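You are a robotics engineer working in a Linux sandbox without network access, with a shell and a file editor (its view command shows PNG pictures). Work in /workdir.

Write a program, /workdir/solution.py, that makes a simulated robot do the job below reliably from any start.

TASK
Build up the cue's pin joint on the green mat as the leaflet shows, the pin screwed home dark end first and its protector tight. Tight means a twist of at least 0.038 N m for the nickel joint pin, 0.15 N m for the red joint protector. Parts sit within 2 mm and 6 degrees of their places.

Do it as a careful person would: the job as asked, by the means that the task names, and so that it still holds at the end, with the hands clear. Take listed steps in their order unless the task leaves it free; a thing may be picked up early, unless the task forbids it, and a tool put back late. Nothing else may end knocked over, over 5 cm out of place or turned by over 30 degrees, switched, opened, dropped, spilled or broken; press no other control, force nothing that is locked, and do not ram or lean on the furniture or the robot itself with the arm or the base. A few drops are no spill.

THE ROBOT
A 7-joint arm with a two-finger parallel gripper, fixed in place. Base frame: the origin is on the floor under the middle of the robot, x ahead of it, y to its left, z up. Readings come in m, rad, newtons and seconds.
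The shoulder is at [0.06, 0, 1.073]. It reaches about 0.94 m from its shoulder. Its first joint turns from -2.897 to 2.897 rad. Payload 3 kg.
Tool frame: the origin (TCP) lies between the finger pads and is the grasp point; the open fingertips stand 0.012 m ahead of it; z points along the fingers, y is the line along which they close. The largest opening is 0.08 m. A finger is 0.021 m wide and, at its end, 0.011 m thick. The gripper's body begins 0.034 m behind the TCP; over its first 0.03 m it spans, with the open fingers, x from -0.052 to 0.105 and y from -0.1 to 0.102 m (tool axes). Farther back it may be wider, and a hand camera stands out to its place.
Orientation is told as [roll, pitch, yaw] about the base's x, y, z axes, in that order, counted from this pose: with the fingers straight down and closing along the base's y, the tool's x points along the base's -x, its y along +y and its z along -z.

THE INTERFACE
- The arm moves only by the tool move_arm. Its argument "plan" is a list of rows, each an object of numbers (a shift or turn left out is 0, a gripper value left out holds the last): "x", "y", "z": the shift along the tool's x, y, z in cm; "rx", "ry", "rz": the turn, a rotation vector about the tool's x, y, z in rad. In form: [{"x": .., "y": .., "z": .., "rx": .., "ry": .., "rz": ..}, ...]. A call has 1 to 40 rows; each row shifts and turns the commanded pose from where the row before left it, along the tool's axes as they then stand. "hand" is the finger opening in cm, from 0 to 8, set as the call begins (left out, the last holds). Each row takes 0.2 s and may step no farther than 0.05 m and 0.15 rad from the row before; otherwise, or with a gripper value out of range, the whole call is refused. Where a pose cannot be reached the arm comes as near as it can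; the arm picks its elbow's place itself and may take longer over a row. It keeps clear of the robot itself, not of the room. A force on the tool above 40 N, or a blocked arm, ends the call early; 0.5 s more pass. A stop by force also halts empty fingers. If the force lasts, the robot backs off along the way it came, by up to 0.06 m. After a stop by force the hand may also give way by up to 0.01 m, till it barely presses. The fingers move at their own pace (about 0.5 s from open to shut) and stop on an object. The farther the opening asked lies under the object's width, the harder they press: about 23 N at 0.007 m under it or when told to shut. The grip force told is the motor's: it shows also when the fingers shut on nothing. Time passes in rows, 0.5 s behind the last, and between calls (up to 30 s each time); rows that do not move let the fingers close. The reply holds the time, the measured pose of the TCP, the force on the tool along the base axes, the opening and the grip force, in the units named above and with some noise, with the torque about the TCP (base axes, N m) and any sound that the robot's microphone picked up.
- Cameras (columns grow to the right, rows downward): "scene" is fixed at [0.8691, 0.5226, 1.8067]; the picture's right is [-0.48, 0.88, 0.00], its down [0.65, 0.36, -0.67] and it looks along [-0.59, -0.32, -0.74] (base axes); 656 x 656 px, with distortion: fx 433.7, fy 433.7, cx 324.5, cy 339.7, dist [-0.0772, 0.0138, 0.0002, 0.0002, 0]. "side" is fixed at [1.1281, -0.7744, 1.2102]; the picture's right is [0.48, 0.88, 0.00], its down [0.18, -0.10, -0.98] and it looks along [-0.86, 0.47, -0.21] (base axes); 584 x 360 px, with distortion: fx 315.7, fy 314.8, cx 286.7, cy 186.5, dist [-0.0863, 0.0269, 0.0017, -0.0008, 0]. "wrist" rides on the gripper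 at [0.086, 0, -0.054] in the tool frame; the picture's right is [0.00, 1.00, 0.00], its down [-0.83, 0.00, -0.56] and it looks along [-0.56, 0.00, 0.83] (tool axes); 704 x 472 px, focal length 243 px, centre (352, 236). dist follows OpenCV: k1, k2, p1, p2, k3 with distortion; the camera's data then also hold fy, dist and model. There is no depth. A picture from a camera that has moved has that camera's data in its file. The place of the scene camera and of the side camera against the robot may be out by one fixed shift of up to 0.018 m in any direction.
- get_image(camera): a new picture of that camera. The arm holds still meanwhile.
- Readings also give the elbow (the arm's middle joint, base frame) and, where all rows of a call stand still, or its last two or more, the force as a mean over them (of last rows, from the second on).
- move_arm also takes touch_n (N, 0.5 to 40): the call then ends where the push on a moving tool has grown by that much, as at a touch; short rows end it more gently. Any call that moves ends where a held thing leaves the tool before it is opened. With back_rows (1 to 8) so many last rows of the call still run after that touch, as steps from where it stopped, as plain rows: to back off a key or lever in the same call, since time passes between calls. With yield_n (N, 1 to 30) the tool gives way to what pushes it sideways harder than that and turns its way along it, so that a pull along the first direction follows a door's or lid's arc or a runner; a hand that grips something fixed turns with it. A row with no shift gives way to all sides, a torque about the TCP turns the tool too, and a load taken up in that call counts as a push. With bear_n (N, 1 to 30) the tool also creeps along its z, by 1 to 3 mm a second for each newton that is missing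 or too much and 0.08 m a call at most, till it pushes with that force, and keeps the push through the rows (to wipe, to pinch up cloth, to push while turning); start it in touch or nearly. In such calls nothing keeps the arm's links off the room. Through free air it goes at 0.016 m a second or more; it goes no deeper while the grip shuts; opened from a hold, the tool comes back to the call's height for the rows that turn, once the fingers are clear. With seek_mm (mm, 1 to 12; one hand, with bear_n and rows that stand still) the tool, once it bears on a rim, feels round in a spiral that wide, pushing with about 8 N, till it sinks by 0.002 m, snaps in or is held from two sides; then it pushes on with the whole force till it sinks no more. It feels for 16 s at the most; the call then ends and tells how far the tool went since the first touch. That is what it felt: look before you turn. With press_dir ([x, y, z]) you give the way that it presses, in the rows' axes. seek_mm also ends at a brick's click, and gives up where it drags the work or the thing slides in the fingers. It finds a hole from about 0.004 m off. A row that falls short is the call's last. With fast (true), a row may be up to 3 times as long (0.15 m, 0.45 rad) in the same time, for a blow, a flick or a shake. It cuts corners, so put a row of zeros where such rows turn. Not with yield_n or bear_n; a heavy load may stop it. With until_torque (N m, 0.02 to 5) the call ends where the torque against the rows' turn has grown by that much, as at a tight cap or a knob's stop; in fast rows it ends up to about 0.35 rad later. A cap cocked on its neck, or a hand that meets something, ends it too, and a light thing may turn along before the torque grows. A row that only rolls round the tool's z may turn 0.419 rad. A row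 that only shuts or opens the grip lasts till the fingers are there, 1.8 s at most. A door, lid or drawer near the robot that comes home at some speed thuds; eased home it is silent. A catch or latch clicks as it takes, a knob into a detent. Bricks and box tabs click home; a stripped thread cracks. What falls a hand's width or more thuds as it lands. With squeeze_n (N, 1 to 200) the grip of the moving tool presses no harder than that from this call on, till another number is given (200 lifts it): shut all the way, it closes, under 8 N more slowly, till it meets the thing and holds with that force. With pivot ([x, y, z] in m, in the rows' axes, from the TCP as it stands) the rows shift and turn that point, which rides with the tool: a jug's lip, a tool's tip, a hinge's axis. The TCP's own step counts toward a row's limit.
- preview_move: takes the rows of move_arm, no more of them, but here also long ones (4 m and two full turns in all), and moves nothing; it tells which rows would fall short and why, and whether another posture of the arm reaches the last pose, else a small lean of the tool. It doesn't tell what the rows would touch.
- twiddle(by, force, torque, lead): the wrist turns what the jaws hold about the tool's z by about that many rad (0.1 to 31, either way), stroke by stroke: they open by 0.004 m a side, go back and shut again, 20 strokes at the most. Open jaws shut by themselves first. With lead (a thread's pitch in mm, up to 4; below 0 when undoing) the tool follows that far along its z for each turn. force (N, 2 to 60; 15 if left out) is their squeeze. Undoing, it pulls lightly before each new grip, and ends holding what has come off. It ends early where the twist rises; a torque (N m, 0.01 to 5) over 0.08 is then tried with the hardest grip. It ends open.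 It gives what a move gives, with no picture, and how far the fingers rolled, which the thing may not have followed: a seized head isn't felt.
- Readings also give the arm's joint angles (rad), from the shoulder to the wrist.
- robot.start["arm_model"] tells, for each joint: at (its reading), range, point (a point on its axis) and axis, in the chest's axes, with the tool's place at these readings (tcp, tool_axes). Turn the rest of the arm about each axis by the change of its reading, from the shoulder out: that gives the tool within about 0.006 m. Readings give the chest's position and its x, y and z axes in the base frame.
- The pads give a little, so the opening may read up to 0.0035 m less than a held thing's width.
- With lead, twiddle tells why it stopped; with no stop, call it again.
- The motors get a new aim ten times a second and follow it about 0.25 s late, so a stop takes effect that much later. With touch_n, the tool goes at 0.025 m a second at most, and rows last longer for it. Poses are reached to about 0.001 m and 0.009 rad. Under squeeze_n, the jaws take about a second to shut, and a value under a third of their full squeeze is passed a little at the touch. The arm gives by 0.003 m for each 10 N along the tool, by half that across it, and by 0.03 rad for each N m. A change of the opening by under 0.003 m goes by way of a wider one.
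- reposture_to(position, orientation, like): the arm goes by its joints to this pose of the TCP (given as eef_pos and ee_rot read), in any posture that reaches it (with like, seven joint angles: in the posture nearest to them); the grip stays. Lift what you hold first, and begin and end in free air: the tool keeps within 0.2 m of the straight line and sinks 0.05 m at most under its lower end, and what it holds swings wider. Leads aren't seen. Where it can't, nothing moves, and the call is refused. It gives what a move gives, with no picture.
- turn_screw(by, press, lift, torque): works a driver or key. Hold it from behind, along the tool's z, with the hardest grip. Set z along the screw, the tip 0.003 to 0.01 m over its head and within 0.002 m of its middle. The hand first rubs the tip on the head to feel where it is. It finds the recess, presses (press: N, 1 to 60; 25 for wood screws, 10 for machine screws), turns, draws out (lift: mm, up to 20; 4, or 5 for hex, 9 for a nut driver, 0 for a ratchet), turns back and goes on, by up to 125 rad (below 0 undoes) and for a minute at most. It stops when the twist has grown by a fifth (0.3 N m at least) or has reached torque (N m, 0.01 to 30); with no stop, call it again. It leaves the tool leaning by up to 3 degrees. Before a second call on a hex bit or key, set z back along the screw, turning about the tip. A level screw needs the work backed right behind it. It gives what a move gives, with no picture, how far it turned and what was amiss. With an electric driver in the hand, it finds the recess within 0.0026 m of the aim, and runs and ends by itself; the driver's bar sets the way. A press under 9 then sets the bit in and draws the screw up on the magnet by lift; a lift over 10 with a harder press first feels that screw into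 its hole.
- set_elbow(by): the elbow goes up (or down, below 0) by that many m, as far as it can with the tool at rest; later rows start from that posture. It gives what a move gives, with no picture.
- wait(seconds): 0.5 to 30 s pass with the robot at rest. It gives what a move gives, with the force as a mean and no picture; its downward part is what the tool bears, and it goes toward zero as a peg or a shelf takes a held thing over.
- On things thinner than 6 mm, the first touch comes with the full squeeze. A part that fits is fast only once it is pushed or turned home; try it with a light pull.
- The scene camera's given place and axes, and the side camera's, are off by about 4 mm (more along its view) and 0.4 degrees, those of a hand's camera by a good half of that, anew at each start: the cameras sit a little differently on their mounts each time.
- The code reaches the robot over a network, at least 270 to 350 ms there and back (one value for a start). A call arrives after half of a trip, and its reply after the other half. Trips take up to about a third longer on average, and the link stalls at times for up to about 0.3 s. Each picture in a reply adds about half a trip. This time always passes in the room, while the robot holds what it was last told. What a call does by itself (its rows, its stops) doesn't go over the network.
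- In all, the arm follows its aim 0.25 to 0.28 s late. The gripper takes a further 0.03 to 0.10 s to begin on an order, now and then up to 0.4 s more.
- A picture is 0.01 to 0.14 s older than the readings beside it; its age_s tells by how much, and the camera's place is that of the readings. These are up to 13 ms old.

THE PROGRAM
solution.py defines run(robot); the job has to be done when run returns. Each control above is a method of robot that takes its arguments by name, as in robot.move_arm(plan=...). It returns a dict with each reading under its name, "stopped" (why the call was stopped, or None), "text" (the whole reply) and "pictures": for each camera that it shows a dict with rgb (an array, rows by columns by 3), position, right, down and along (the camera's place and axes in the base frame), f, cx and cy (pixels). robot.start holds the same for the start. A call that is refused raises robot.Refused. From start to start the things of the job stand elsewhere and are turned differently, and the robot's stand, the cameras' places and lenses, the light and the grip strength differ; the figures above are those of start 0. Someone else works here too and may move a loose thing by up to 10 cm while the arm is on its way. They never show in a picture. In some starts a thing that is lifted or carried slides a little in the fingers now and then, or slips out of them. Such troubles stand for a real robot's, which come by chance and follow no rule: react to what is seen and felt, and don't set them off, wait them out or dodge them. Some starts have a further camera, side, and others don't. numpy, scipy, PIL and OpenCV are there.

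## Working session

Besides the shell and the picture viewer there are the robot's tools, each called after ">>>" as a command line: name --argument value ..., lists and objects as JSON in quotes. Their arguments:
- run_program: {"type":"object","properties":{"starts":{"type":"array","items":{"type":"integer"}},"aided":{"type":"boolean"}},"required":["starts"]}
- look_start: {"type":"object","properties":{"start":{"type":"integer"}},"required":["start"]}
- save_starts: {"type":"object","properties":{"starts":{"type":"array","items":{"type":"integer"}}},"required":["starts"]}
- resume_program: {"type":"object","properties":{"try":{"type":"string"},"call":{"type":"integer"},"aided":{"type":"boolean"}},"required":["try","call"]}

Start 0 reads:
time_s: 0.0
eef_pos: [0.4163, 0.1902, 1.0971]
ee_rot: [0.001, 0.0, 0.0]
ft_force: [-0.1, -0.1, 0.1]
torque: [-0.01, 0.01, 0.0]
grip_width: 0.0801
grasp_force: 0.0
joint angles: [0.482, -0.459, 0.009, 2.47, 0.003, 1.131, 0.487]
elbow: [0.0007, -0.0315, 1.3962]
chest position: [-0.0009, -0.0007, 1.0721]
chest axes: [[1.0, -0.0002, 0.0], [0.0002, 1.0, 0.0], [0.0, 0.0, 1.0]]
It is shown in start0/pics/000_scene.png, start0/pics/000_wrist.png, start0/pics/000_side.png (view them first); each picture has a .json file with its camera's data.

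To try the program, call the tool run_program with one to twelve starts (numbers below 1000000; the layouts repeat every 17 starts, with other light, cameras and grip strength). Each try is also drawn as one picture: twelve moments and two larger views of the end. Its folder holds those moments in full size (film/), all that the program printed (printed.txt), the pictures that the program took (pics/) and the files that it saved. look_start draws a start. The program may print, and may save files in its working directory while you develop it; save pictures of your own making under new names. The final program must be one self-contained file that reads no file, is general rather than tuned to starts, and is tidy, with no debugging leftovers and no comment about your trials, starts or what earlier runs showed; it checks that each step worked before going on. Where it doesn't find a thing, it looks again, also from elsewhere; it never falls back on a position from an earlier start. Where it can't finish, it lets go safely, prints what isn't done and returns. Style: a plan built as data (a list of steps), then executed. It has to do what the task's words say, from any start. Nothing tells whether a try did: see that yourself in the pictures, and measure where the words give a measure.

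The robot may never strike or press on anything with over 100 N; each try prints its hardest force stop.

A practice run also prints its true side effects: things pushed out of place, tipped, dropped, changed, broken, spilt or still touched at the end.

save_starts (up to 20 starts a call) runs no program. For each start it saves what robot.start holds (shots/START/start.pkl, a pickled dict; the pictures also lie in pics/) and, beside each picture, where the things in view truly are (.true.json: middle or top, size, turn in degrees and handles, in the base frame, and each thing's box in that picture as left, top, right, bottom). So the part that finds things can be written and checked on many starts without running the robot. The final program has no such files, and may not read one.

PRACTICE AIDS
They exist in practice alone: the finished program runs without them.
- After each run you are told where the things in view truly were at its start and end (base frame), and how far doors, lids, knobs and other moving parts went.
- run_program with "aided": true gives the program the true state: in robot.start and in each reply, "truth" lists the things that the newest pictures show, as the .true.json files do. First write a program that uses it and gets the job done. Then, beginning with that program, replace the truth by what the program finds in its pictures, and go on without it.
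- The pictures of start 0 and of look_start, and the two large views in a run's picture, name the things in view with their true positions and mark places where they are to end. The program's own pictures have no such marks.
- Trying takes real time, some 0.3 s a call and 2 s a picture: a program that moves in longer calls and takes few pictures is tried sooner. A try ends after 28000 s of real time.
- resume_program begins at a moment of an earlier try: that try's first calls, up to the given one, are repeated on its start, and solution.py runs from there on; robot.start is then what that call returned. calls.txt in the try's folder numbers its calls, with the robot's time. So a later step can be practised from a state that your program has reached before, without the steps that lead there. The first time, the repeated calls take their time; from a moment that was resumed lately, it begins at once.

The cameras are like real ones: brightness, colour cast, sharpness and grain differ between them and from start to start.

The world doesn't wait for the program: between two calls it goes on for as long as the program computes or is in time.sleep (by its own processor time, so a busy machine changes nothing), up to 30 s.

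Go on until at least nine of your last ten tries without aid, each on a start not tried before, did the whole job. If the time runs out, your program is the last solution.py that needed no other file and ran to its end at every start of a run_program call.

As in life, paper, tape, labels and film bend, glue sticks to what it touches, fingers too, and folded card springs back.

```bash
cd /workdir; ls -laR . | head -50; cat start0/pics/*.json
```

```text
.:
total 16
drwxr-xr-x  4 agent agent 4096 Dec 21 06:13 .
drwxr-xr-x 22 root  root  4096 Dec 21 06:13 ..
drwxr-xr-x  2 agent agent 4096 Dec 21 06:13 pics
drwxr-xr-x  3 agent agent 4096 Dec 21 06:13 start0

./pics:
total 8
drwxr-xr-x 2 agent agent 4096 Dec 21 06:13 .
drwxr-xr-x 4 agent agent 4096 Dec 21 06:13 ..

./start0:
total 12
drwxr-xr-x 3 agent agent 4096 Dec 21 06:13 .
drwxr-xr-x 4 agent agent 4096 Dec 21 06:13 ..
drwxr-xr-x 2 agent agent 4096 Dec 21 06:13 pics

./start0/pics:
total 1328
drwxr-xr-x 2 agent agent   4096 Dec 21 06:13 .
drwxr-xr-x 3 agent agent   4096 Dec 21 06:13 ..
-rw-r--r-- 1 agent agent    276 Jan  1  1970 000_scene.json
-rw-r--r-- 1 agent agent 628969 Jan  1  1970 000_scene.png
-rw-r--r-- 1 agent agent    277 Jan  1  1970 000_side.json
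-rw-r--r-- 1 agent agent 263448 Jan  1  1970 000_side.png
-rw-r--r-- 1 agent agent    196 Jan  1  1970 000_wrist.json
-rw-r--r-- 1 agent agent 439779 Jan  1  1970 000_wrist.png
{"position": [0.8691, 0.5226, 1.8067], "right": [-0.4801, 0.8772, 0.0], "down": [0.6533, 0.3575, -0.6674], "along": [-0.5855, -0.3204, -0.7447], "f": 433.7, "cx": 324.5, "cy": 339.7, "fy": 433.7, "dist": [-0.0772, 0.0138, 0.0002, 0.0002, 0], "model": "radial", "age_s": 0.092}{"position": [1.1281, -0.7744, 1.2102], "right": [0.4831, 0.8756, 0.0], "down": [0.1845, -0.1018, -0.9776], "along": [-0.8559, 0.4722, -0.2107], "f": 315.7, "cx": 286.7, "cy": 186.5, "fy": 314.8, "dist": [-0.0863, 0.0269, 0.0017, -0.0008, 0], "model": "radial", "age_s": 0.088}{"position": [0.3324, 0.1913, 1.1509], "right": [0.0013, 1.0, 0.0001], "down": [0.8266, -0.0011, 0.5628], "along": [0.5628, -0.0006, -0.8266], "f": 242.9, "cx": 352.0, "cy": 236.0, "age_s": 0.068}
```

View /workdir/start0/pics/000_scene.png

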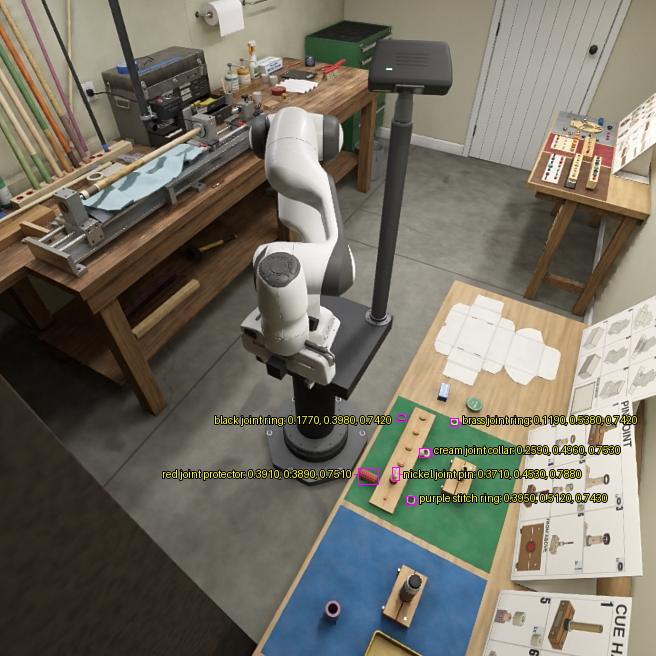

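View /workdir/start0/pics/000_wrist.png

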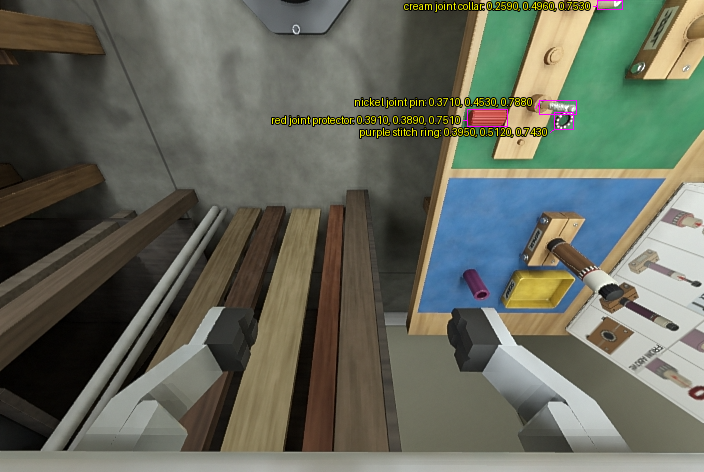

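View /workdir/start0/pics/000_side.png

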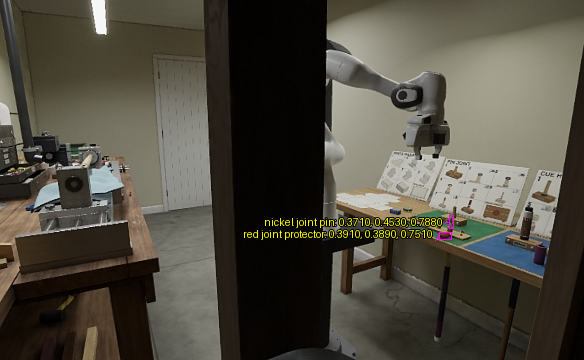

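>>> save_starts --starts '[0,1,2,3,4,5,6,7,8,9,10,11,12,13,14,15,16]'

```text
shots/0: start.pkl, pics/000_scene.true.json, pics/000_wrist.true.json, pics/000_side.true.json
shots/1: start.pkl, pics/000_scene.true.json, pics/000_wrist.true.json, pics/000_side.true.json
shots/2: start.pkl, pics/000_scene.true.json, pics/000_wrist.true.json, pics/000_side.true.json
shots/3: start.pkl, pics/000_scene.true.json, pics/000_wrist.true.json, pics/000_side.true.json
shots/4: start.pkl, pics/000_scene.true.json, pics/000_wrist.true.json, pics/000_side.true.json
shots/5: start.pkl, pics/000_scene.true.json, pics/000_wrist.true.json, pics/000_side.true.json
shots/6: start.pkl, pics/000_scene.true.json, pics/000_wrist.true.json, pics/000_side.true.json
shots/7: start.pkl, pics/000_scene.true.json, pics/000_wrist.true.json, pics/000_side.true.json
shots/8: start.pkl, pics/000_scene.true.json, pics/000_wrist.true.json, pics/000_side.true.json
shots/9: start.pkl, pics/000_scene.true.json, pics/000_wrist.true.json, pics/000_side.true.json
shots/10: start.pkl, pics/000_scene.true.json, pics/000_wrist.true.json, pics/000_side.true.json
shots/11: start.pkl, pics/000_scene.true.json, pics/000_wrist.true.json, pics/000_side.true.json
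shots/12: start.pkl, pics/000_scene.true.json, pics/000_wrist.true.json, pics/000_side.true.json
shots/13: start.pkl, pics/000_scene.true.json, pics/000_wrist.true.json, pics/000_side.true.json
shots/14: start.pkl, pics/000_scene.true.json, pics/000_wrist.true.json, pics/000_side.true.json
shots/15: start.pkl, pics/000_scene.true.json, pics/000_wrist.true.json, pics/000_side.true.json
shots/16: start.pkl, pics/000_scene.true.json, pics/000_wrist.true.json, pics/000_side.true.json
```

```bash
cd /workdir; ls -R shots | head -40; cat shots/0/pics/*.true.json; nproc; free -g; python3 -c "import cv2, scipy, numpy, sys; print(cv2.__version__, scipy.__version__, numpy.__version__, sys.version)"; pip list 2>/dev/null
```

```text
shots:
0
1
10
11
12
13
14
15
16
2
3
4
5
6
7
8
9

shots/0:
pics
start.pkl

shots/0/pics:
000_scene.json
000_scene.png
000_scene.true.json
000_side.json
000_side.png
000_side.true.json
000_wrist.json
000_wrist.png
000_wrist.true.json

shots/1:
pics
start.pkl

shots/1/pics:
000_scene.json
{"time_s": 0.0, "things": [{"name": "black joint ring", "centre": [0.177, 0.398, 0.742], "size": [0.023, 0.023, 0.004], "yaw": -114.0, "tilt": 0, "foot_top_z": [0.74, 0.744], "box": [398, 414, 406, 421]}, {"name": "purple stitch ring", "centre": [0.395, 0.512, 0.743], "size": [0.023, 0.023, 0.006], "yaw": 178.0, "tilt": 0, "foot_top_z": [0.74, 0.746], "box": [406, 496, 415, 505]}, {"name": "brass joint ring", "centre": [0.119, 0.538, 0.742], "size": [0.023, 0.023, 0.004], "yaw": 170.0, "tilt": 0, "foot_top_z": [0.74, 0.744], "box": [450, 418, 458, 426]}, {"name": "cream joint collar", "centre": [0.259, 0.496, 0.753], "size": [0.023, 0.023, 0.016], "yaw": 34.0, "tilt": 31, "foot_top_z": [0.738, 0.768], "box": [419, 448, 430, 457]}, {"name": "nickel joint pin", "centre":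 [0.371, 0.453, 0.788], "size": [0.009, 0.009, 0.076], "yaw": 0.0, "tilt": 0, "foot_top_z": [0.75, 0.826], "box": [392, 467, 399, 480]}, {"name": "red joint protector", "centre": [0.391, 0.389, 0.751], "size": [0.022, 0.022, 0.048], "yaw": -180.0, "tilt": 90, "foot_top_z": [0.738, 0.764], "box": [358, 468, 378, 484]}]}{"time_s": 0.0, "things": [{"name": "black joint ring", "centre": [0.177, 0.398, 0.742], "size": [0.023, 0.023, 0.004], "yaw": -114.0, "tilt": 0, "foot_top_z": [0.74, 0.744]}, {"name": "purple stitch ring", "centre": [0.395, 0.512, 0.743], "size": [0.023, 0.023, 0.006], "yaw": 178.0, "tilt": 0, "foot_top_z": [0.74, 0.746]}, {"name": "brass joint ring", "centre": [0.119, 0.538, 0.742], "size": [0.023, 0.023, 0.004], "yaw": 170.0, "tilt": 0, "foot_top_z": [0.74, 0.744]}, {"name": "cream joint collar", "centre": [0.259, 0.496, 0.753], "size": [0.023, 0.023, 0.016], "yaw": 34.0, "tilt": 31, "foot_top_z": [0.738, 0.768]}, {"name": "nickel joint pin", "centre": [0.371, 0.453, 0.788], "size": [0.009, 0.009, 0.076], "yaw": 0.0, "tilt": 0, "foot_top_z": [0.75, 0.826], "box": [449, 215, 453, 228]}, {"name": "red joint protector", "centre": [0.391, 0.389, 0.751], "size": [0.022, 0.022, 0.048], "yaw": -180.0, "tilt": 90, "foot_top_z": [0.738, 0.764], "box": [439, 232, 451, 239]}]}{"time_s": 0.0, "things": [{"name": "black joint ring", "centre": [0.177, 0.398, 0.742], "size": [0.023, 0.023, 0.004], "yaw": -114.0, "tilt": 0, "foot_top_z": [0.74, 0.744]}, {"name": "purple stitch ring", "centre": [0.395, 0.512, 0.743], "size": [0.023, 0.023, 0.006], "yaw": 178.0, "tilt": 0, "foot_top_z": [0.74, 0.746], "box": [554, 112, 573, 129]}, {"name": "brass joint ring", "centre": [0.119, 0.538, 0.742], "size": [0.023, 0.023, 0.004], "yaw": 170.0, "tilt": 0, "foot_top_z": [0.74, 0.744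]}, {"name": "cream joint collar", "centre": [0.259, 0.496, 0.753], "size": [0.023, 0.023, 0.016], "yaw": 34.0, "tilt": 31, "foot_top_z": [0.738, 0.768], "box": [597, 0, 622, 9]}, {"name": "nickel joint pin", "centre": [0.371, 0.453, 0.788], "size": [0.009, 0.009, 0.076], "yaw": 0.0, "tilt": 0, "foot_top_z": [0.75, 0.826], "box": [539, 100, 576, 114]}, {"name": "red joint protector", "centre": [0.391, 0.389, 0.751], "size": [0.022, 0.022, 0.048], "yaw": -180.0, "tilt": 90, "foot_top_z": [0.738, 0.764], "box": [467, 109, 507, 126]}]}2
               total        used        free      shared  buff/cache   available
Mem:               3           0           3           0           0           3
Swap:              0           0           0
4.12.0 1.16.1 2.3.5 3.13.15 (main, Aug  5 2026, 12:25:43) [GCC 15.3.0]
```

```bash
cd /workdir; cat > /tmp/a.py <<'E'
import pickle, json, numpy as np, cv2
for s in range(17):
    d=pickle.load(open(f'shots/{s}/start.pkl','rb'))
    if s==0:
        for k,v in d.items():
            if k!='pictures': print(k, repr(v)[:1500])
        print({k:[kk for kk in v] for k,v in d['pictures'].items()})
    t=json.load(open(f'shots/{s}/pics/000_scene.true.json'))
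    print(s, d['eef_pos'], d['ee_rot'], {k:(v['rgb'].shape, v['position'], v['f']) for k,v in d['pictures'].items()})
    for th in t['things']: print('    ',th['name'],th['centre'],th['size'],th['yaw'],th['tilt'],th['foot_top_z'], th.get('box'), [k for k in th if k not in ('name','centre','size','yaw','tilt','foot_top_z','box')])
E
python3 /tmp/a.py
```

```text
stopped None
text 'time_s: 0.0\neef_pos: [0.4163, 0.1902, 1.0971]\nee_rot: [0.001, 0.0, 0.0]\nft_force: [-0.1, -0.1, 0.1]\ntorque: [-0.01, 0.01, 0.0]\ngrip_width: 0.0801\ngrasp_force: 0.0\njoint angles: [0.482, -0.459, 0.009, 2.47, 0.003, 1.131, 0.487]\nelbow: [0.0007, -0.0315, 1.3962]\nchest position: [-0.0009, -0.0007, 1.0721]\nchest axes: [[1.0, -0.0002, 0.0], [0.0002, 1.0, 0.0], [0.0, 0.0, 1.0]]'
time_s 0.0
eef_pos [0.4163, 0.1902, 1.0971]
ee_rot [0.001, 0.0, 0.0]
ft_force [-0.1, -0.1, 0.1]
torque [-0.01, 0.01, 0.0]
grip_width 0.0801
grasp_force 0.0
joint angles [0.482, -0.459, 0.009, 2.47, 0.003, 1.131, 0.487]
elbow [0.0007, -0.0315, 1.3962]
chest position [-0.0009, -0.0007, 1.0721]
chest axes [[1.0, -0.0002, 0.0], [0.0002, 1.0, 0.0], [0.0, 0.0, 1.0]]
{'scene': ['position', 'right', 'down', 'along', 'f', 'cx', 'cy', 'fy', 'dist', 'model', 'age_s', 'rgb'], 'wrist': ['position', 'right', 'down', 'along', 'f', 'cx', 'cy', 'age_s', 'rgb'], 'side': ['position', 'right', 'down', 'along', 'f', 'cx', 'cy', 'fy', 'dist', 'model', 'age_s', 'rgb']}
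0 [0.4163, 0.1902, 1.0971] [0.001, 0.0, 0.0] {'scene': ((656, 656, 3), array([0.8691, 0.5226, 1.8067]), 433.7), 'wrist': ((472, 704, 3), array([0.3324, 0.1913, 1.1509]), 242.9), 'side': ((360, 584, 3), array([ 1.1281, -0.7744,  1.2102]), 315.7)}
     black joint ring [0.177, 0.398, 0.742] [0.023, 0.023, 0.004] -114.0 0 [0.74, 0.744] [398, 414, 406, 421] []
     purple stitch ring [0.395, 0.512, 0.743] [0.023, 0.023, 0.006] 178.0 0 [0.74, 0.746] [406, 496, 415, 505] []
     brass joint ring [0.119, 0.538, 0.742] [0.023, 0.023, 0.004] 170.0 0 [0.74, 0.744] [450, 418, 458, 426] []
     cream joint collar [0.259, 0.496, 0.753] [0.023, 0.023, 0.016] 34.0 31 [0.738, 0.768] [419, 448, 430, 457] []
     nickel joint pin [0.371, 0.453, 0.788] [0.009, 0.009, 0.076] 0.0 0 [0.75, 0.826] [392, 467, 399, 480] []
     red joint protector [0.391, 0.389, 0.751] [0.022, 0.022, 0.048] -180.0 90 [0.738, 0.764] [358, 468, 378, 484] []
1 [0.4116, 0.0477, 1.0982] [0.0, 0.0, 0.001] {'scene': ((656, 656, 3), array([ 1.0061, -0.2794,  1.9006]), 365.7), 'wrist': ((472, 704, 3), array([0.3276, 0.0472, 1.1523]), 242.9), 'side': ((360, 584, 3), array([-1.268 , -0.0726,  1.4839]), 303.5)}
     black joint ring [0.566, 0.457, 0.742] [0.023, 0.023, 0.004] 154.0 0 [0.74, 0.744] None []
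     purple stitch ring [0.283, 0.503, 0.743] [0.023, 0.023, 0.006] 176.0 0 [0.74, 0.746] None []
     brass joint ring [0.509, 0.461, 0.747] [0.023, 0.023, 0.004] -161.0 28 [0.738, 0.756] None []
     cream joint collar [0.542, 0.393, 0.758] [0.023, 0.023, 0.016] 104.0 0 [0.75, 0.766] [481, 409, 489, 417] []
     nickel joint pin [0.502, 0.42, 0.788] [0.009, 0.009, 0.076] -6.0 0 [0.75, 0.826] [486, 392, 494, 402] []
     red joint protector [0.218, 0.466, 0.764] [0.022, 0.022, 0.048] 60.0 0 [0.74, 0.788] [460, 333, 469, 344] []
2 [0.3452, 0.3406, 1.0707] [0.0, 0.0, 0.001] {'scene': ((656, 656, 3), array([-0.9251, -0.0882,  1.9364]), 367.2), 'wrist': ((472, 704, 3), array([0.2603, 0.34  , 1.1259]), 242.9), 'side': ((360, 584, 3), array([-1.2655,  0.0246,  1.4395]), 300.5)}
     black joint ring [0.41, 0.553, 0.742] [0.023, 0.023, 0.004] 86.0 0 [0.74, 0.744] None []
     purple stitch ring [0.232, 0.559, 0.743] [0.023, 0.023, 0.006] 123.0 0 [0.74, 0.746] None []
     brass joint ring [0.314, 0.456, 0.742] [0.023, 0.023, 0.004] -157.0 0 [0.74, 0.744] None []
     cream joint collar [0.505, 0.442, 0.748] [0.023, 0.023, 0.016] -117.0 0 [0.74, 0.756] None []
     nickel joint pin [0.471, 0.503, 0.788] [0.009, 0.009, 0.076] 0.0 0 [0.75, 0.826] None []
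     red joint protector [0.303, 0.563, 0.764] [0.022, 0.022, 0.048] 129.0 0 [0.74, 0.788] [137, 321, 145, 331] []
     joint parts board [0.39, 0.503, 0.755] [0.324, 0.064, 0.03] 0.0 0 [0.74, 0.77] [146, 290, 170, 341] []
     blue chalk box [0.14, 0.528, 0.751] [0.052, 0.027, 0.023] 8.0 0 [0.74, 0.763] [139, 348, 147, 362] []
3 [0.0299, 0.4811, 1.1006] [0.0, 0.0, -0.002] {'scene': ((656, 656, 3), array([ 0.5335, -1.0173,  1.7394]), 387.1), 'wrist': ((472, 704, 3), array([-0.055 ,  0.48  ,  1.1533]), 242.9), 'side': ((360, 584, 3), array([-1.7542, -0.0302,  1.2432]), 393.7)}
     black joint ring [0.173, 0.513, 0.747] [0.023, 0.023, 0.004] -60.0 27 [0.738, 0.756] None []
     purple stitch ring [0.379, 0.429, 0.743] [0.023, 0.023, 0.006] 115.0 0 [0.74, 0.746] None []
     brass joint ring [0.289, 0.49, 0.742] [0.023, 0.023, 0.004] -162.0 0 [0.74, 0.744] None []
     cream joint collar [0.305, 0.505, 0.75] [0.023, 0.023, 0.016] 169.0 11 [0.739, 0.761] [515, 307, 521, 313] []
     nickel joint pin [0.415, 0.549, 0.788] [0.009, 0.009, 0.076] -1.0 0 [0.75, 0.826] [547, 301, 554, 314] []
     red joint protector [0.488, 0.573, 0.774] [0.022, 0.022, 0.048] 178.0 0 [0.75, 0.798] [564, 310, 573, 322] []
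     blue chalk box [0.09, 0.528, 0.751] [0.052, 0.027, 0.023] 8.0 0 [0.74, 0.763] [467, 284, 482, 294] []Traceback (most recent call last):
  File "/tmp/a.py", line 10, in <module>
    for th in t['things']: print('    ',th['name'],th['centre'],th['size'],th['yaw'],th['tilt'],th['foot_top_z'], th.get('box'), [k for k in th if k not in ('name','centre','size','yaw','tilt','foot_top_z','box')])
                                                                ~~^^^^^^^^
KeyError: 'size'
```

```bash
cd /workdir; cat > /tmp/a.py <<'E'
import pickle, json, numpy as np, cv2
for s in range(17):
    d=pickle.load(open(f'shots/{s}/start.pkl','rb'))
    t=json.load(open(f'shots/{s}/pics/000_scene.true.json'))
    print(s, d['eef_pos'], d['ee_rot'], {k:(list(map(float,v['position']))) for k,v in d['pictures'].items()})
    for th in t['things']: print('    ',*[v for k,v in th.items()], [k for k in th if k not in ('name','centre','size','yaw','tilt','foot_top_z','box')] or '')
print([k for k in d])
E
python3 /tmp/a.py | tail -n +32
```

```text
     white mailer right inner wall [-0.012, 0.55, 0.741] [[0.011, 0.55, 0.741]] turns [0.0, -1.0, 0.0] [-0.042, 0.55, 0.741] 0.0 [90.0, 0.0] [445, 274, 466, 288] ['handles', 'moves', 'axis', 'pivot', 'now', 'shut_open']
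     white mailer right wall top [-0.045, 0.55, 0.741] turns [0.0, -1.0, 0.0] [-0.047, 0.55, 0.741] 0.0 [90.0, 0.0] ['moves', 'axis', 'pivot', 'now', 'shut_open']
     white mailer right front ear [-0.088, 0.467, 0.741] [[-0.07, 0.471, 0.741]] turns [0.0, -1.0, 0.0] [-0.112, 0.465, 0.741] -0.0 [90.0, 0.0] ['handles', 'moves', 'axis', 'pivot', 'now', 'shut_open']
     white mailer right outer wall [-0.078, 0.55, 0.741] turns [0.0, -1.0, 0.0] [-0.109, 0.55, 0.741] -0.0 [90.0, 0.0] [441, 268, 455, 281] ['moves', 'axis', 'pivot', 'now', 'shut_open']
     green tip tin [0.09, 0.623, 0.748] [0.048, 0.048, 0.017] -6.0 0 [0.74, 0.757] [478, 277, 489, 285] 
     white mailer right back ear [-0.088, 0.633, 0.741] [[-0.07, 0.629, 0.741]] turns [0.0, -1.0, 0.0] [-0.112, 0.635, 0.741] 0.0 [90.0, 0.0] [444, 264, 455, 272] ['handles', 'moves', 'axis', 'pivot', 'now', 'shut_open']
     white mailer front wall [-0.195, 0.466, 0.741] turns [-1.0, 0.0, 0.0] [-0.195, 0.497, 0.741] 0.0 [90.0, 0.0] ['moves', 'axis', 'pivot', 'now', 'shut_open']
     white mailer [-0.195, 0.55, 0.741] [0.171, 0.107, 0.002] 0.0 0 [0.74, 0.742] 
     white mailer right lid wing [-0.094, 0.719, 0.741] [[-0.072, 0.729, 0.741]] turns [0.0, -1.0, 0.0] [-0.118, 0.717, 0.741] 0.0 [90.0, 0.0] [448, 256, 464, 265] ['handles', 'moves', 'axis', 'pivot', 'now', 'shut_open']
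4 [0.3842, 0.4072, 1.0132] [0.0, 0.001, 0.001] {'scene': [-1.4504, -0.556, 2.0466], 'wrist': [0.2999, 0.4066, 1.0667], 'side': [-2.0373, -0.9083, 1.6534]}
     cream joint collar [0.288, 0.564, 0.751] [0.023, 0.023, 0.016] 2.0 90 [0.737, 0.765] [161, 255, 167, 261] 
     nickel joint pin [0.329, 0.508, 0.788] [0.009, 0.009, 0.076] -1.0 0 [0.75, 0.826] [176, 239, 180, 251] 
     red joint protector [0.341, 0.393, 0.764] [0.022, 0.022, 0.048] 137.0 0 [0.74, 0.788] [203, 248, 209, 260] 
     screw-in bumper [0.51, 0.583, 0.875] [0.026, 0.026, 0.052] 0.0 0 [0.849, 0.9] 
     cream butt cap [0.51, 0.583, 0.872] [0.031, 0.031, 0.025] 0.0 0 [0.86, 0.885] 
     red trim ring [0.51, 0.583, 0.858] [0.031, 0.031, 0.004] 0.0 0 [0.856, 0.86] 
     black stitch ring [0.51, 0.583, 0.853] [0.031, 0.031, 0.006] 0.0 0 [0.85, 0.856] 
     cracked sleeve [0.51, 0.583, 0.818] [0.031, 0.031, 0.064] 0.0 0 [0.786, 0.85] 
     joint parts board [0.248, 0.51, 0.755] [0.324, 0.064, 0.03] -1.0 0 [0.74, 0.77] [146, 244, 186, 291] 
     sleeve [0.615, 0.458, 0.772] [0.031, 0.031, 0.064] 0.0 0 [0.74, 0.804] [211, 210, 220, 226] 
     scrap tray [0.65, 0.613, 0.754] [0.1, 0.12, 0.028] 0.0 0 [0.74, 0.768] [172, 207, 204, 223] 
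5 [0.0669, 0.5558, 1.09] [0.001, 0.0, 0.0] {'scene': [0.989, -0.2942, 1.8928], 'wrist': [-0.021, 0.5544, 1.1432], 'side': [1.2825, -0.3925, 1.353]}
     black joint ring [0.201, 0.533, 0.742] [0.023, 0.023, 0.004] 24.0 0 [0.74, 0.744] 
     purple stitch ring [0.508, 0.554, 0.743] [0.023, 0.023, 0.006] 41.0 0 [0.74, 0.746] 
     brass joint ring [0.293, 0.448, 0.742] [0.023, 0.023, 0.004] 118.0 0 [0.74, 0.744] 
     cream joint collar [0.306, 0.584, 0.748] [0.023, 0.023, 0.016] 36.0 0 [0.74, 0.756] [476, 367, 483, 374] 
     nickel joint pin [0.458, 0.507, 0.788] [0.009, 0.009, 0.076] -2.0 0 [0.75, 0.826] [484, 393, 492, 403] 
     red joint protector [0.478, 0.71, 0.764] [0.022, 0.022, 0.048] -87.0 0 [0.74, 0.788] [527, 388, 537, 400] 
     blue chalk box [0.14, 0.528, 0.751] [0.052, 0.027, 0.023] 8.0 0 [0.74, 0.763] [441, 339, 454, 352] 
     white mailer right inner wall [0.038, 0.55, 0.741] [[0.061, 0.55, 0.741]] turns [0.0, -1.0, 0.0] [0.008, 0.55, 0.741] 0.0 [90.0, 0.0] [428, 323, 452, 336] ['handles', 'moves', 'axis', 'pivot', 'now', 'shut_open']
     white mailer right wall top [0.005, 0.55, 0.741] turns [0.0, -1.0, 0.0] [0.003, 0.55, 0.741] 0.0 [90.0, 0.0] ['moves', 'axis', 'pivot', 'now', 'shut_open']
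     green tip tin [0.14, 0.623, 0.748] [0.048, 0.048, 0.017] -6.0 0 [0.74, 0.757] [460, 335, 472, 345] 
     white mailer right outer wall [-0.028, 0.55, 0.741] turns [0.0, -1.0, 0.0] [-0.059, 0.55, 0.741] -0.0 [90.0, 0.0] [419, 314, 446, 327] ['moves', 'axis', 'pivot', 'now', 'shut_open']
     white mailer right back ear [-0.038, 0.633, 0.741] [[-0.02, 0.629, 0.741]] turns [0.0, -1.0, 0.0] [-0.062, 0.635, 0.741] 0.0 [90.0, 0.0] [439, 311, 453, 319] ['handles', 'moves', 'axis', 'pivot', 'now', 'shut_open']
     white mailer right front ear [-0.038, 0.467, 0.741] [[-0.02, 0.471, 0.741]] turns [0.0, -1.0, 0.0] [-0.062, 0.465, 0.741] -0.0 [90.0, 0.0] [408, 317, 424, 327] ['handles', 'moves', 'axis', 'pivot', 'now', 'shut_open']
     white mailer right lid wing [-0.044, 0.719, 0.741] [[-0.022, 0.729, 0.741]] turns [0.0, -1.0, 0.0] [-0.068, 0.717, 0.741] 0.0 [90.0, 0.0] [450, 305, 470, 316] ['handles', 'moves', 'axis', 'pivot', 'now', 'shut_open']
     white mailer [-0.145, 0.55, 0.741] [0.171, 0.107, 0.002] 0.0 0 [0.74, 0.742] [404, 291, 439, 317] 
     white mailer back wall [-0.145, 0.635, 0.741] turns [1.0, 0.0, 0.0] [-0.145, 0.604, 0.741] -0.0 [90.0, 0.0] [423, 290, 450, 313] ['moves', 'axis', 'pivot', 'now', 'shut_open']
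6 [0.3805, -0.1738, 1.0233] [0.0, 0.001, 0.001] {'scene': [-0.8486, 0.3811, 2.1134], 'wrist': [0.2953, -0.1759, 1.0773], 'side': [-1.4225, 0.3929, 1.3413]}
     black joint ring [0.602, 0.274, 0.742] [0.023, 0.023, 0.004] -140.0 0 [0.74, 0.744] 
     purple stitch ring [0.404, 0.284, 0.743] [0.023, 0.023, 0.006] 5.0 0 [0.74, 0.746] 
     brass joint ring [0.692, 0.084, 0.742] [0.023, 0.023, 0.004] -113.0 0 [0.74, 0.744] 
     cream joint collar [0.546, 0.347, 0.748] [0.023, 0.023, 0.016] 79.0 0 [0.74, 0.756] [146, 250, 153, 256] 
     nickel joint pin [0.59, 0.189, 0.788] [0.009, 0.009, 0.076] -45.0 0 [0.75, 0.826] 
     red joint protector [0.818, 0.235, 0.764] [0.022, 0.022, 0.048] -116.0 0 [0.74, 0.788] [144, 197, 153, 208] 
7 [0.2643, 0.3756, 1.0572] [-0.001, -0.001, -0.001] {'scene': [0.9655, -0.2963, 1.8326], 'wrist': [0.1785, 0.374, 1.1118], 'side': [-1.8185, 0.0901, 1.2386]}
     black joint ring [0.393, 0.497, 0.747] [0.023, 0.023, 0.004] 161.0 28 [0.738, 0.756] 
     purple stitch ring [0.264, 0.36, 0.743] [0.023, 0.023, 0.006] -148.0 0 [0.74, 0.746] 
     brass joint ring [0.182, 0.363, 0.742] [0.023, 0.023, 0.004] -89.0 0 [0.74, 0.744] 
     cream joint collar [0.375, 0.395, 0.748] [0.023, 0.023, 0.016] -80.0 0 [0.74, 0.756] [460, 396, 467, 403] 
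     nickel joint pin [0.386, 0.456, 0.788] [0.009, 0.009, 0.076] -1.0 0 [0.75, 0.826] [481, 386, 488, 396] 
     red joint protector [0.173, 0.663, 0.764] [0.022, 0.022, 0.048] -124.0 0 [0.74, 0.788] [493, 340, 502, 351] 
     joint parts board [0.305, 0.458, 0.755] [0.324, 0.064, 0.03] -1.0 0 [0.74, 0.77] [443, 350, 499, 420] 
     blue chalk box [0.09, 0.478, 0.751] [0.052, 0.027, 0.023] 8.0 0 [0.74, 0.763] [442, 334, 455, 348] 
     green tip tin [0.09, 0.573, 0.748] [0.048, 0.048, 0.017] -6.0 0 [0.74, 0.757] [462, 332, 474, 342] 
     white mailer right inner wall [-0.012, 0.5, 0.741] [[0.011, 0.5, 0.741]] turns [0.0, -1.0, 0.0] [-0.042, 0.5, 0.741] 0.0 [90.0, 0.0] [429, 319, 454, 332] ['handles', 'moves', 'axis', 'pivot', 'now', 'shut_open']
8 [0.3902, 0.2874, 1.0738] [0.0, 0.0, 0.0] {'scene': [1.0191, -0.3574, 1.8009], 'wrist': [0.3045, 0.2895, 1.1295], 'side': [-1.6541, 0.1379, 1.6202]}
     black joint ring [0.514, 0.475, 0.742] [0.023, 0.023, 0.004] 139.0 0 [0.74, 0.744] 
     purple stitch ring [0.284, 0.486, 0.743] [0.023, 0.023, 0.006] -111.0 0 [0.74, 0.746] 
     brass joint ring [0.509, 0.499, 0.742] [0.023, 0.023, 0.004] -72.0 0 [0.74, 0.744] 
     cream joint collar [0.433, 0.492, 0.748] [0.023, 0.023, 0.016] 87.0 0 [0.74, 0.756] [475, 378, 482, 386] 
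     nickel joint pin [0.422, 0.566, 0.788] [0.009, 0.009, 0.076] -2.0 0 [0.75, 0.826] [493, 361, 499, 372] 
     red joint protector [0.456, 0.725, 0.764] [0.022, 0.022, 0.048] 143.0 0 [0.74, 0.788] [525, 361, 536, 373] 
     joint parts board [0.341, 0.57, 0.755] [0.324, 0.064, 0.03] -2.0 0 [0.74, 0.77] [450, 332, 512, 394] 
9 [0.4179, 0.2456, 1.1044] [0.0, 0.001, -0.001] {'scene': [-0.6231, 1.0121, 1.8306], 'wrist': [0.3325, 0.2447, 1.1583], 'side': [1.1499, 0.6698, 1.2702]}
     black joint ring [0.136, 0.51, 0.742] [0.023, 0.023, 0.004] -132.0 0 [0.74, 0.744] 
     purple stitch ring [0.232, 0.664, 0.743] [0.023, 0.023, 0.006] 151.0 0 [0.74, 0.746] 
     brass joint ring [0.146, 0.665, 0.742] [0.023, 0.023, 0.004] 147.0 0 [0.74, 0.744] 
     cream joint collar [0.45, 0.667, 0.748] [0.023, 0.023, 0.016] -84.0 0 [0.74, 0.756] [152, 391, 159, 398] 
     nickel joint pin [0.391, 0.585, 0.788] [0.009, 0.009, 0.076] -4.0 0 [0.75, 0.826] [176, 374, 182, 386] 
     red joint protector [0.258, 0.507, 0.764] [0.022, 0.022, 0.048] -90.0 0 [0.74, 0.788] [215, 384, 223, 396] 
10 [0.3939, 0.3966, 1.039] [0.002, 0.002, 0.0] {'scene': [0.701, 0.9068, 1.6099], 'wrist': [0.3097, 0.3967, 1.0936], 'side': [1.2349, -0.7166, 1.1601]}
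     black joint ring [0.399, 0.508, 0.742] [0.023, 0.023, 0.004] 83.0 0 [0.74, 0.744] [328, 475, 339, 485] 
     purple stitch ring [0.246, 0.399, 0.743] [0.023, 0.023, 0.006] -17.0 0 [0.74, 0.746] [353, 407, 363, 416] 
     brass joint ring [0.535, 0.514, 0.742] [0.023, 0.023, 0.004] -35.0 0 [0.74, 0.744] [274, 513, 285, 524] 
     cream joint collar [0.438, 0.519, 0.748] [0.023, 0.023, 0.016] 102.0 0 [0.74, 0.756] [316, 486, 327, 500] 
     nickel joint pin [0.471, 0.453, 0.788] [0.009, 0.009, 0.076] 0.0 0 [0.75, 0.826] [285, 457, 291, 474] 
     red joint protector [0.383, 0.382, 0.764] [0.022, 0.022, 0.048] -133.0 0 [0.74, 0.788] [300, 420, 311, 440] 
     joint parts board [0.39, 0.453, 0.755] [0.324, 0.064, 0.03] 0.0 0 [0.74, 0.77] [248, 413, 388, 512] 
     blue chalk box [0.14, 0.478, 0.751] [0.052, 0.027, 0.023] 8.0 0 [0.74, 0.763] [403, 398, 426, 422] 
     screw-in bumper [0.71, 0.583, 0.875] [0.026, 0.026, 0.052] 0.0 0 [0.849, 0.9] [189, 563, 209, 583] 
     cream butt cap [0.71, 0.583, 0.872] [0.031, 0.031, 0.025] 0.0 0 [0.86, 0.885] [189, 565, 213, 591] 
     black stitch ring [0.71, 0.583, 0.853] [0.031, 0.031, 0.006] 0.0 0 [0.85, 0.856] [197, 577, 214, 593] 
     green tip tin [0.14, 0.573, 0.748] [0.048, 0.048, 0.017] -6.0 0 [0.74, 0.757] [433, 427, 455, 448] 
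     cracked sleeve [0.71, 0.583, 0.818] [0.031, 0.031, 0.064] 0.0 0 [0.786, 0.85] [196, 579, 221, 606] 
11 [-0.0268, 0.4362, 1.0633] [0.0, 0.0, 0.001] {'scene': [0.6948, 0.1228, 2.0032], 'wrist': [-0.1127, 0.4347, 1.1165], 'side': [0.8039, -0.8854, 1.2709]}
     black joint ring [0.147, 0.521, 0.742] [0.023, 0.023, 0.004] -176.0 0 [0.74, 0.744] 
     purple stitch ring [0.166, 0.678, 0.743] [0.023, 0.023, 0.006] 95.0 0 [0.74, 0.746] 
     brass joint ring [0.218, 0.548, 0.742] [0.023, 0.023, 0.004] -174.0 0 [0.74, 0.744] 
     cream joint collar [0.274, 0.682, 0.748] [0.023, 0.023, 0.016] 35.0 0 [0.74, 0.756] [489, 437, 497, 445] 
     nickel joint pin [0.321, 0.603, 0.788] [0.009, 0.009, 0.076] 0.0 0 [0.75, 0.826] [473, 445, 481, 453] 
     red joint protector [0.328, 0.724, 0.764] [0.022, 0.022, 0.048] 166.0 0 [0.74, 0.788] [503, 451, 516, 461] 
     blue chalk box [-0.01, 0.628, 0.751] [0.052, 0.027, 0.023] 8.0 0 [0.74, 0.763] [462, 360, 474, 375] 
     white mailer right front ear [-0.188, 0.567, 0.741] [[-0.17, 0.571, 0.741]] turns [0.0, -1.0, 0.0] [-0.211, 0.565, 0.741] -0.0 [90.0, 0.0] [439, 324, 454, 335] ['handles', 'moves', 'axis', 'pivot', 'now', 'shut_open']
     white mailer right inner wall [-0.112, 0.65, 0.741] [[-0.089, 0.65, 0.741]] turns [0.0, -1.0, 0.0] [-0.142, 0.65, 0.741] 0.0 [90.0, 0.0] [456, 339, 482, 353] ['handles', 'moves', 'axis', 'pivot', 'now', 'shut_open']
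     white mailer right wall top [-0.145, 0.65, 0.741] turns [0.0, -1.0, 0.0] [-0.147, 0.65, 0.741] 0.0 [90.0, 0.0] [456, 338, 481, 341] ['moves', 'axis', 'pivot', 'now', 'shut_open']
     white mailer right outer wall [-0.178, 0.65, 0.741] turns [0.0, -1.0, 0.0] [-0.209, 0.65, 0.741] -0.0 [90.0, 0.0] [453, 325, 482, 340] ['moves', 'axis', 'pivot', 'now', 'shut_open']
     green tip tin [-0.01, 0.723, 0.748] [0.048, 0.048, 0.017] -6.0 0 [0.74, 0.757] [485, 362, 499, 375] 
     white mailer front wall [-0.295, 0.566, 0.741] turns [-1.0, 0.0, 0.0] [-0.295, 0.597, 0.741] 0.0 [90.0, 0.0] [438, 317, 454, 325] ['moves', 'axis', 'pivot', 'now', 'shut_open']
     joint parts board [0.24, 0.603, 0.755] [0.324, 0.064, 0.03] 0.0 0 [0.74, 0.77] [453, 387, 486, 479] 
12 [0.0061, 0.4472, 1.0635] [0.001, 0.001, 0.0] {'scene': [0.7923, -0.0974, 2.0507], 'wrist': [-0.0782, 0.4467, 1.1176], 'side': [-1.599, -0.0656, 1.6043]}
     black joint ring [0.468, 0.431, 0.742] [0.023, 0.023, 0.004] 111.0 0 [0.74, 0.744] 
     purple stitch ring [0.212, 0.429, 0.743] [0.023, 0.023, 0.006] 2.0 0 [0.74, 0.746] 
     brass joint ring [0.42, 0.572, 0.742] [0.023, 0.023, 0.004] 102.0 0 [0.74, 0.744] 
     cream joint collar [0.34, 0.48, 0.758] [0.023, 0.023, 0.016] 105.0 0 [0.75, 0.766] [463, 388, 471, 395] 
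     nickel joint pin [0.464, 0.508, 0.788] [0.009, 0.009, 0.076] -1.0 0 [0.75, 0.826] [482, 417, 491, 423] 
     red joint protector [0.518, 0.624, 0.764] [0.022, 0.022, 0.048] -21.0 0 [0.74, 0.788] [512, 430, 524, 439] 
     white mailer right front ear [-0.038, 0.467, 0.741] [[-0.02, 0.471, 0.741]] turns [0.0, -1.0, 0.0] [-0.062, 0.465, 0.741] -0.0 [90.0, 0.0] [432, 306, 447, 317] ['handles', 'moves', 'axis', 'pivot', 'now', 'shut_open']
     white mailer right wall top [0.005, 0.55, 0.741] turns [0.0, -1.0, 0.0] [0.003, 0.55, 0.741] 0.0 [90.0, 0.0] ['moves', 'axis', 'pivot', 'now', 'shut_open']
     white mailer right inner wall [0.038, 0.55, 0.741] [[0.061, 0.55, 0.741]] turns [0.0, -1.0, 0.0] [0.008, 0.55, 0.741] 0.0 [90.0, 0.0] [449, 318, 476, 332] ['handles', 'moves', 'axis', 'pivot', 'now', 'shut_open']
     white mailer right outer wall [-0.028, 0.55, 0.741] turns [0.0, -1.0, 0.0] [-0.059, 0.55, 0.741] -0.0 [90.0, 0.0] [446, 305, 473, 319] ['moves', 'axis', 'pivot', 'now', 'shut_open']
     blue chalk box [0.14, 0.528, 0.751] [0.052, 0.027, 0.023] 8.0 0 [0.74, 0.763] [459, 338, 472, 353] 
     white mailer front wall [-0.145, 0.466, 0.741] turns [-1.0, 0.0, 0.0] [-0.145, 0.497, 0.741] 0.0 [90.0, 0.0] [424, 275, 446, 307] ['moves', 'axis', 'pivot', 'now', 'shut_open']
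     white mailer [-0.145, 0.55, 0.741] [0.171, 0.107, 0.002] 0.0 0 [0.74, 0.742] [436, 274, 469, 307] 
     white mailer right back ear [-0.038, 0.633, 0.741] [[-0.02, 0.629, 0.741]] turns [0.0, -1.0, 0.0] [-0.062, 0.635, 0.741] 0.0 [90.0, 0.0] [470, 304, 483, 314] ['handles', 'moves', 'axis', 'pivot', 'now', 'shut_open']
     green tip tin [0.14, 0.623, 0.748] [0.048, 0.048, 0.017] -6.0 0 [0.74, 0.757] [481, 338, 494, 350] 
     white mailer back wall [-0.145, 0.635, 0.741] turns [1.0, 0.0, 0.0] [-0.145, 0.604, 0.741] -0.0 [90.0, 0.0] [460, 274, 482, 305] ['moves', 'axis', 'pivot', 'now', 'shut_open']
13 [0.0507, 0.4843, 1.0746] [0.0, 0.002, 0.001] {'scene': [1.0913, 0.818, 1.9551], 'wrist': [-0.0352, 0.4856, 1.1299], 'side': [-1.2708, -0.8401, 1.4359]}
     black joint ring [0.376, 0.378, 0.742] [0.023, 0.023, 0.004] 96.0 0 [0.74, 0.744] [332, 488, 343, 497] 
     purple stitch ring [0.11, 0.414, 0.743] [0.023, 0.023, 0.006] 123.0 0 [0.74, 0.746] [402, 421, 411, 429] 
     brass joint ring [0.19, 0.465, 0.752] [0.023, 0.023, 0.004] 72.0 0 [0.75, 0.754] [404, 448, 414, 457] 
     cream joint collar [0.426, 0.377, 0.748] [0.023, 0.023, 0.016] 132.0 0 [0.74, 0.756] [320, 500, 330, 512] 
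     nickel joint pin [0.371, 0.453, 0.788] [0.009, 0.009, 0.076] 0.0 0 [0.75, 0.826] [365, 484, 371, 501] 
     red joint protector [0.283, 0.521, 0.764] [0.022, 0.022, 0.048] -42.0 0 [0.74, 0.788] [407, 477, 418, 497] 
     blue chalk box [0.04, 0.478, 0.751] [0.052, 0.027, 0.023] 8.0 0 [0.74, 0.763] [433, 405, 450, 427] 
     green tip tin [0.04, 0.573, 0.748] [0.048, 0.048, 0.017] -6.0 0 [0.74, 0.757] [466, 423, 486, 441] 
     white mailer right inner wall [-0.062, 0.5, 0.741] [[-0.039, 0.5, 0.741]] turns [0.0, -1.0, 0.0] [-0.092, 0.5, 0.741] 0.0 [90.0, 0.0] [444, 383, 488, 413] ['handles', 'moves', 'axis', 'pivot', 'now', 'shut_open']
     white mailer right wall top [-0.095, 0.5, 0.741] turns [0.0, -1.0, 0.0] [-0.097, 0.5, 0.741] 0.0 [90.0, 0.0] [453, 382, 488, 398] ['moves', 'axis', 'pivot', 'now', 'shut_open']
     white mailer right outer wall [-0.128, 0.5, 0.741] turns [0.0, -1.0, 0.0] [-0.159, 0.5, 0.741] -0.0 [90.0, 0.0] [452, 368, 498, 398] ['moves', 'axis', 'pivot', 'now', 'shut_open']
     white mailer right front ear [-0.138, 0.417, 0.741] [[-0.12, 0.421, 0.741]] turns [0.0, -1.0, 0.0] [-0.162, 0.415, 0.741] -0.0 [90.0, 0.0] [439, 360, 462, 378] ['handles', 'moves', 'axis', 'pivot', 'now', 'shut_open']
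     white mailer right back ear [-0.138, 0.583, 0.741] [[-0.12, 0.579, 0.741]] turns [0.0, -1.0, 0.0] [-0.161, 0.585, 0.741] 0.0 [90.0, 0.0] [493, 383, 519, 401] ['handles', 'moves', 'axis', 'pivot', 'now', 'shut_open']
     joint parts board [0.29, 0.453, 0.755] [0.324, 0.064, 0.03] 0.0 0 [0.74, 0.77] [336, 429, 428, 540] 
     white mailer right lid wing [-0.144, 0.669, 0.741] [[-0.121, 0.679, 0.741]] turns [0.0, -1.0, 0.0] [-0.167, 0.667, 0.741] 0.0 [90.0, 0.0] [521, 391, 557, 416] ['handles', 'moves', 'axis', 'pivot', 'now', 'shut_open']
     white mailer [-0.245, 0.5, 0.741] [0.171, 0.107, 0.002] 0.0 0 [0.74, 0.742] [462, 334, 521, 384] 
14 [0.0787, 0.3939, 1.1189] [0.001, 0.001, 0.0] {'scene': [0.8034, 0.0399, 1.9488], 'wrist': [-0.0077, 0.3943, 1.1747], 'side': [-1.5286, -0.1767, 1.3919]}
     black joint ring [0.038, 0.437, 0.742] [0.023, 0.023, 0.004] -81.0 0 [0.74, 0.744] 
     purple stitch ring [0.32, 0.419, 0.743] [0.023, 0.023, 0.006] 85.0 0 [0.74, 0.746] 
     brass joint ring [0.241, 0.467, 0.749] [0.023, 0.023, 0.004] -141.0 45 [0.737, 0.762] 
     cream joint collar [0.022, 0.417, 0.748] [0.023, 0.023, 0.016] -68.0 0 [0.74, 0.756] [416, 363, 422, 369] 
     nickel joint pin [0.271, 0.503, 0.788] [0.009, 0.009, 0.076] 0.0 0 [0.75, 0.826] [453, 414, 460, 424] 
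     red joint protector [0.359, 0.581, 0.764] [0.022, 0.022, 0.048] 168.0 0 [0.74, 0.788] [475, 441, 486, 452] 
     joint parts board [0.19, 0.503, 0.755] [0.324, 0.064, 0.03] 0.0 0 [0.74, 0.77] [432, 367, 466, 448] 
     blue chalk box [-0.06, 0.528, 0.751] [0.052, 0.027, 0.023] 8.0 0 [0.74, 0.763] [438, 342, 449, 356] 
15 [0.3246, 0.3061, 1.1198] [0.001, -0.001, 0.0] {'scene': [-1.1542, -0.1236, 1.902], 'wrist': [0.2401, 0.3069, 1.1733], 'side': [-2.0036, -0.9036, 1.471]}
     black joint ring [0.334, 0.483, 0.742] [0.023, 0.023, 0.004] -36.0 0 [0.74, 0.744] 
     purple stitch ring [0.3, 0.598, 0.748] [0.023, 0.023, 0.006] 111.0 32 [0.738, 0.759] 
     brass joint ring [0.158, 0.577, 0.742] [0.023, 0.023, 0.004] -157.0 0 [0.74, 0.744] 
     cream joint collar [0.229, 0.604, 0.752] [0.023, 0.023, 0.016] -41.0 31 [0.737, 0.768] [148, 328, 154, 334] 
     nickel joint pin [0.413, 0.554, 0.788] [0.009, 0.009, 0.076] -2.0 0 [0.75, 0.826] 
     red joint protector [0.229, 0.727, 0.764] [0.022, 0.022, 0.048] 84.0 0 [0.74, 0.788] [120, 324, 128, 335] 
16 [0.4616, -0.1447, 1.0491] [0.001, 0.0, 0.001] {'scene': [-0.6865, 0.6557, 1.982], 'wrist': [0.3779, -0.1435, 1.1036], 'side': [-0.9188, 1.0234, 1.2906]}
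     black joint ring [0.732, -0.019, 0.742] [0.023, 0.023, 0.004] 119.0 0 [0.74, 0.744] 
     purple stitch ring [0.62, 0.296, 0.743] [0.023, 0.023, 0.006] -95.0 0 [0.74, 0.746] 
     brass joint ring [0.517, 0.155, 0.742] [0.023, 0.023, 0.004] -60.0 0 [0.74, 0.744] 
     cream joint collar [0.808, 0.086, 0.748] [0.023, 0.023, 0.016] -28.0 0 [0.74, 0.756] [149, 296, 155, 302] 
     nickel joint pin [0.638, 0.095, 0.788] [0.009, 0.009, 0.076] -45.0 0 [0.75, 0.826] 
     red joint protector [0.644, 0.35, 0.764] [0.022, 0.022, 0.048] 100.0 0 [0.74, 0.788] [120, 339, 129, 350] 
     joint parts board [0.581, 0.152, 0.755] [0.324, 0.064, 0.03] -45.0 0 [0.74, 0.77] [158, 302, 181, 355] 
['stopped', 'text', 'time_s', 'eef_pos', 'ee_rot', 'ft_force', 'torque', 'grip_width', 'grasp_force', 'joint angles', 'elbow', 'chest position', 'chest axes', 'pictures']
```

```bash
cd /workdir; mkdir -p v; cat > /tmp/a.py <<'E'
import cv2, numpy as np
for name,rng in (('a',range(0,6)),('b',range(6,12)),('c',range(12,17))):
    ims=[cv2.imread(f'shots/{s}/pics/000_scene.png') for s in rng]
    while len(ims)<6: ims.append(ims[0]*0)
    cv2.imwrite(f'v/scene_{name}.png',np.vstack([np.hstack(ims[:3]),np.hstack(ims[3:])]))
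    ims=[cv2.imread(f'shots/{s}/pics/000_wrist.png') for s in rng]
    while len(ims)<6: ims.append(ims[0]*0)
    cv2.imwrite(f'v/wrist_{name}.png',np.vstack([np.hstack(ims[:2]),np.hstack(ims[2:4]),np.hstack(ims[4:])]))
E
python3 /tmp/a.py
```

```text
(no output)
```

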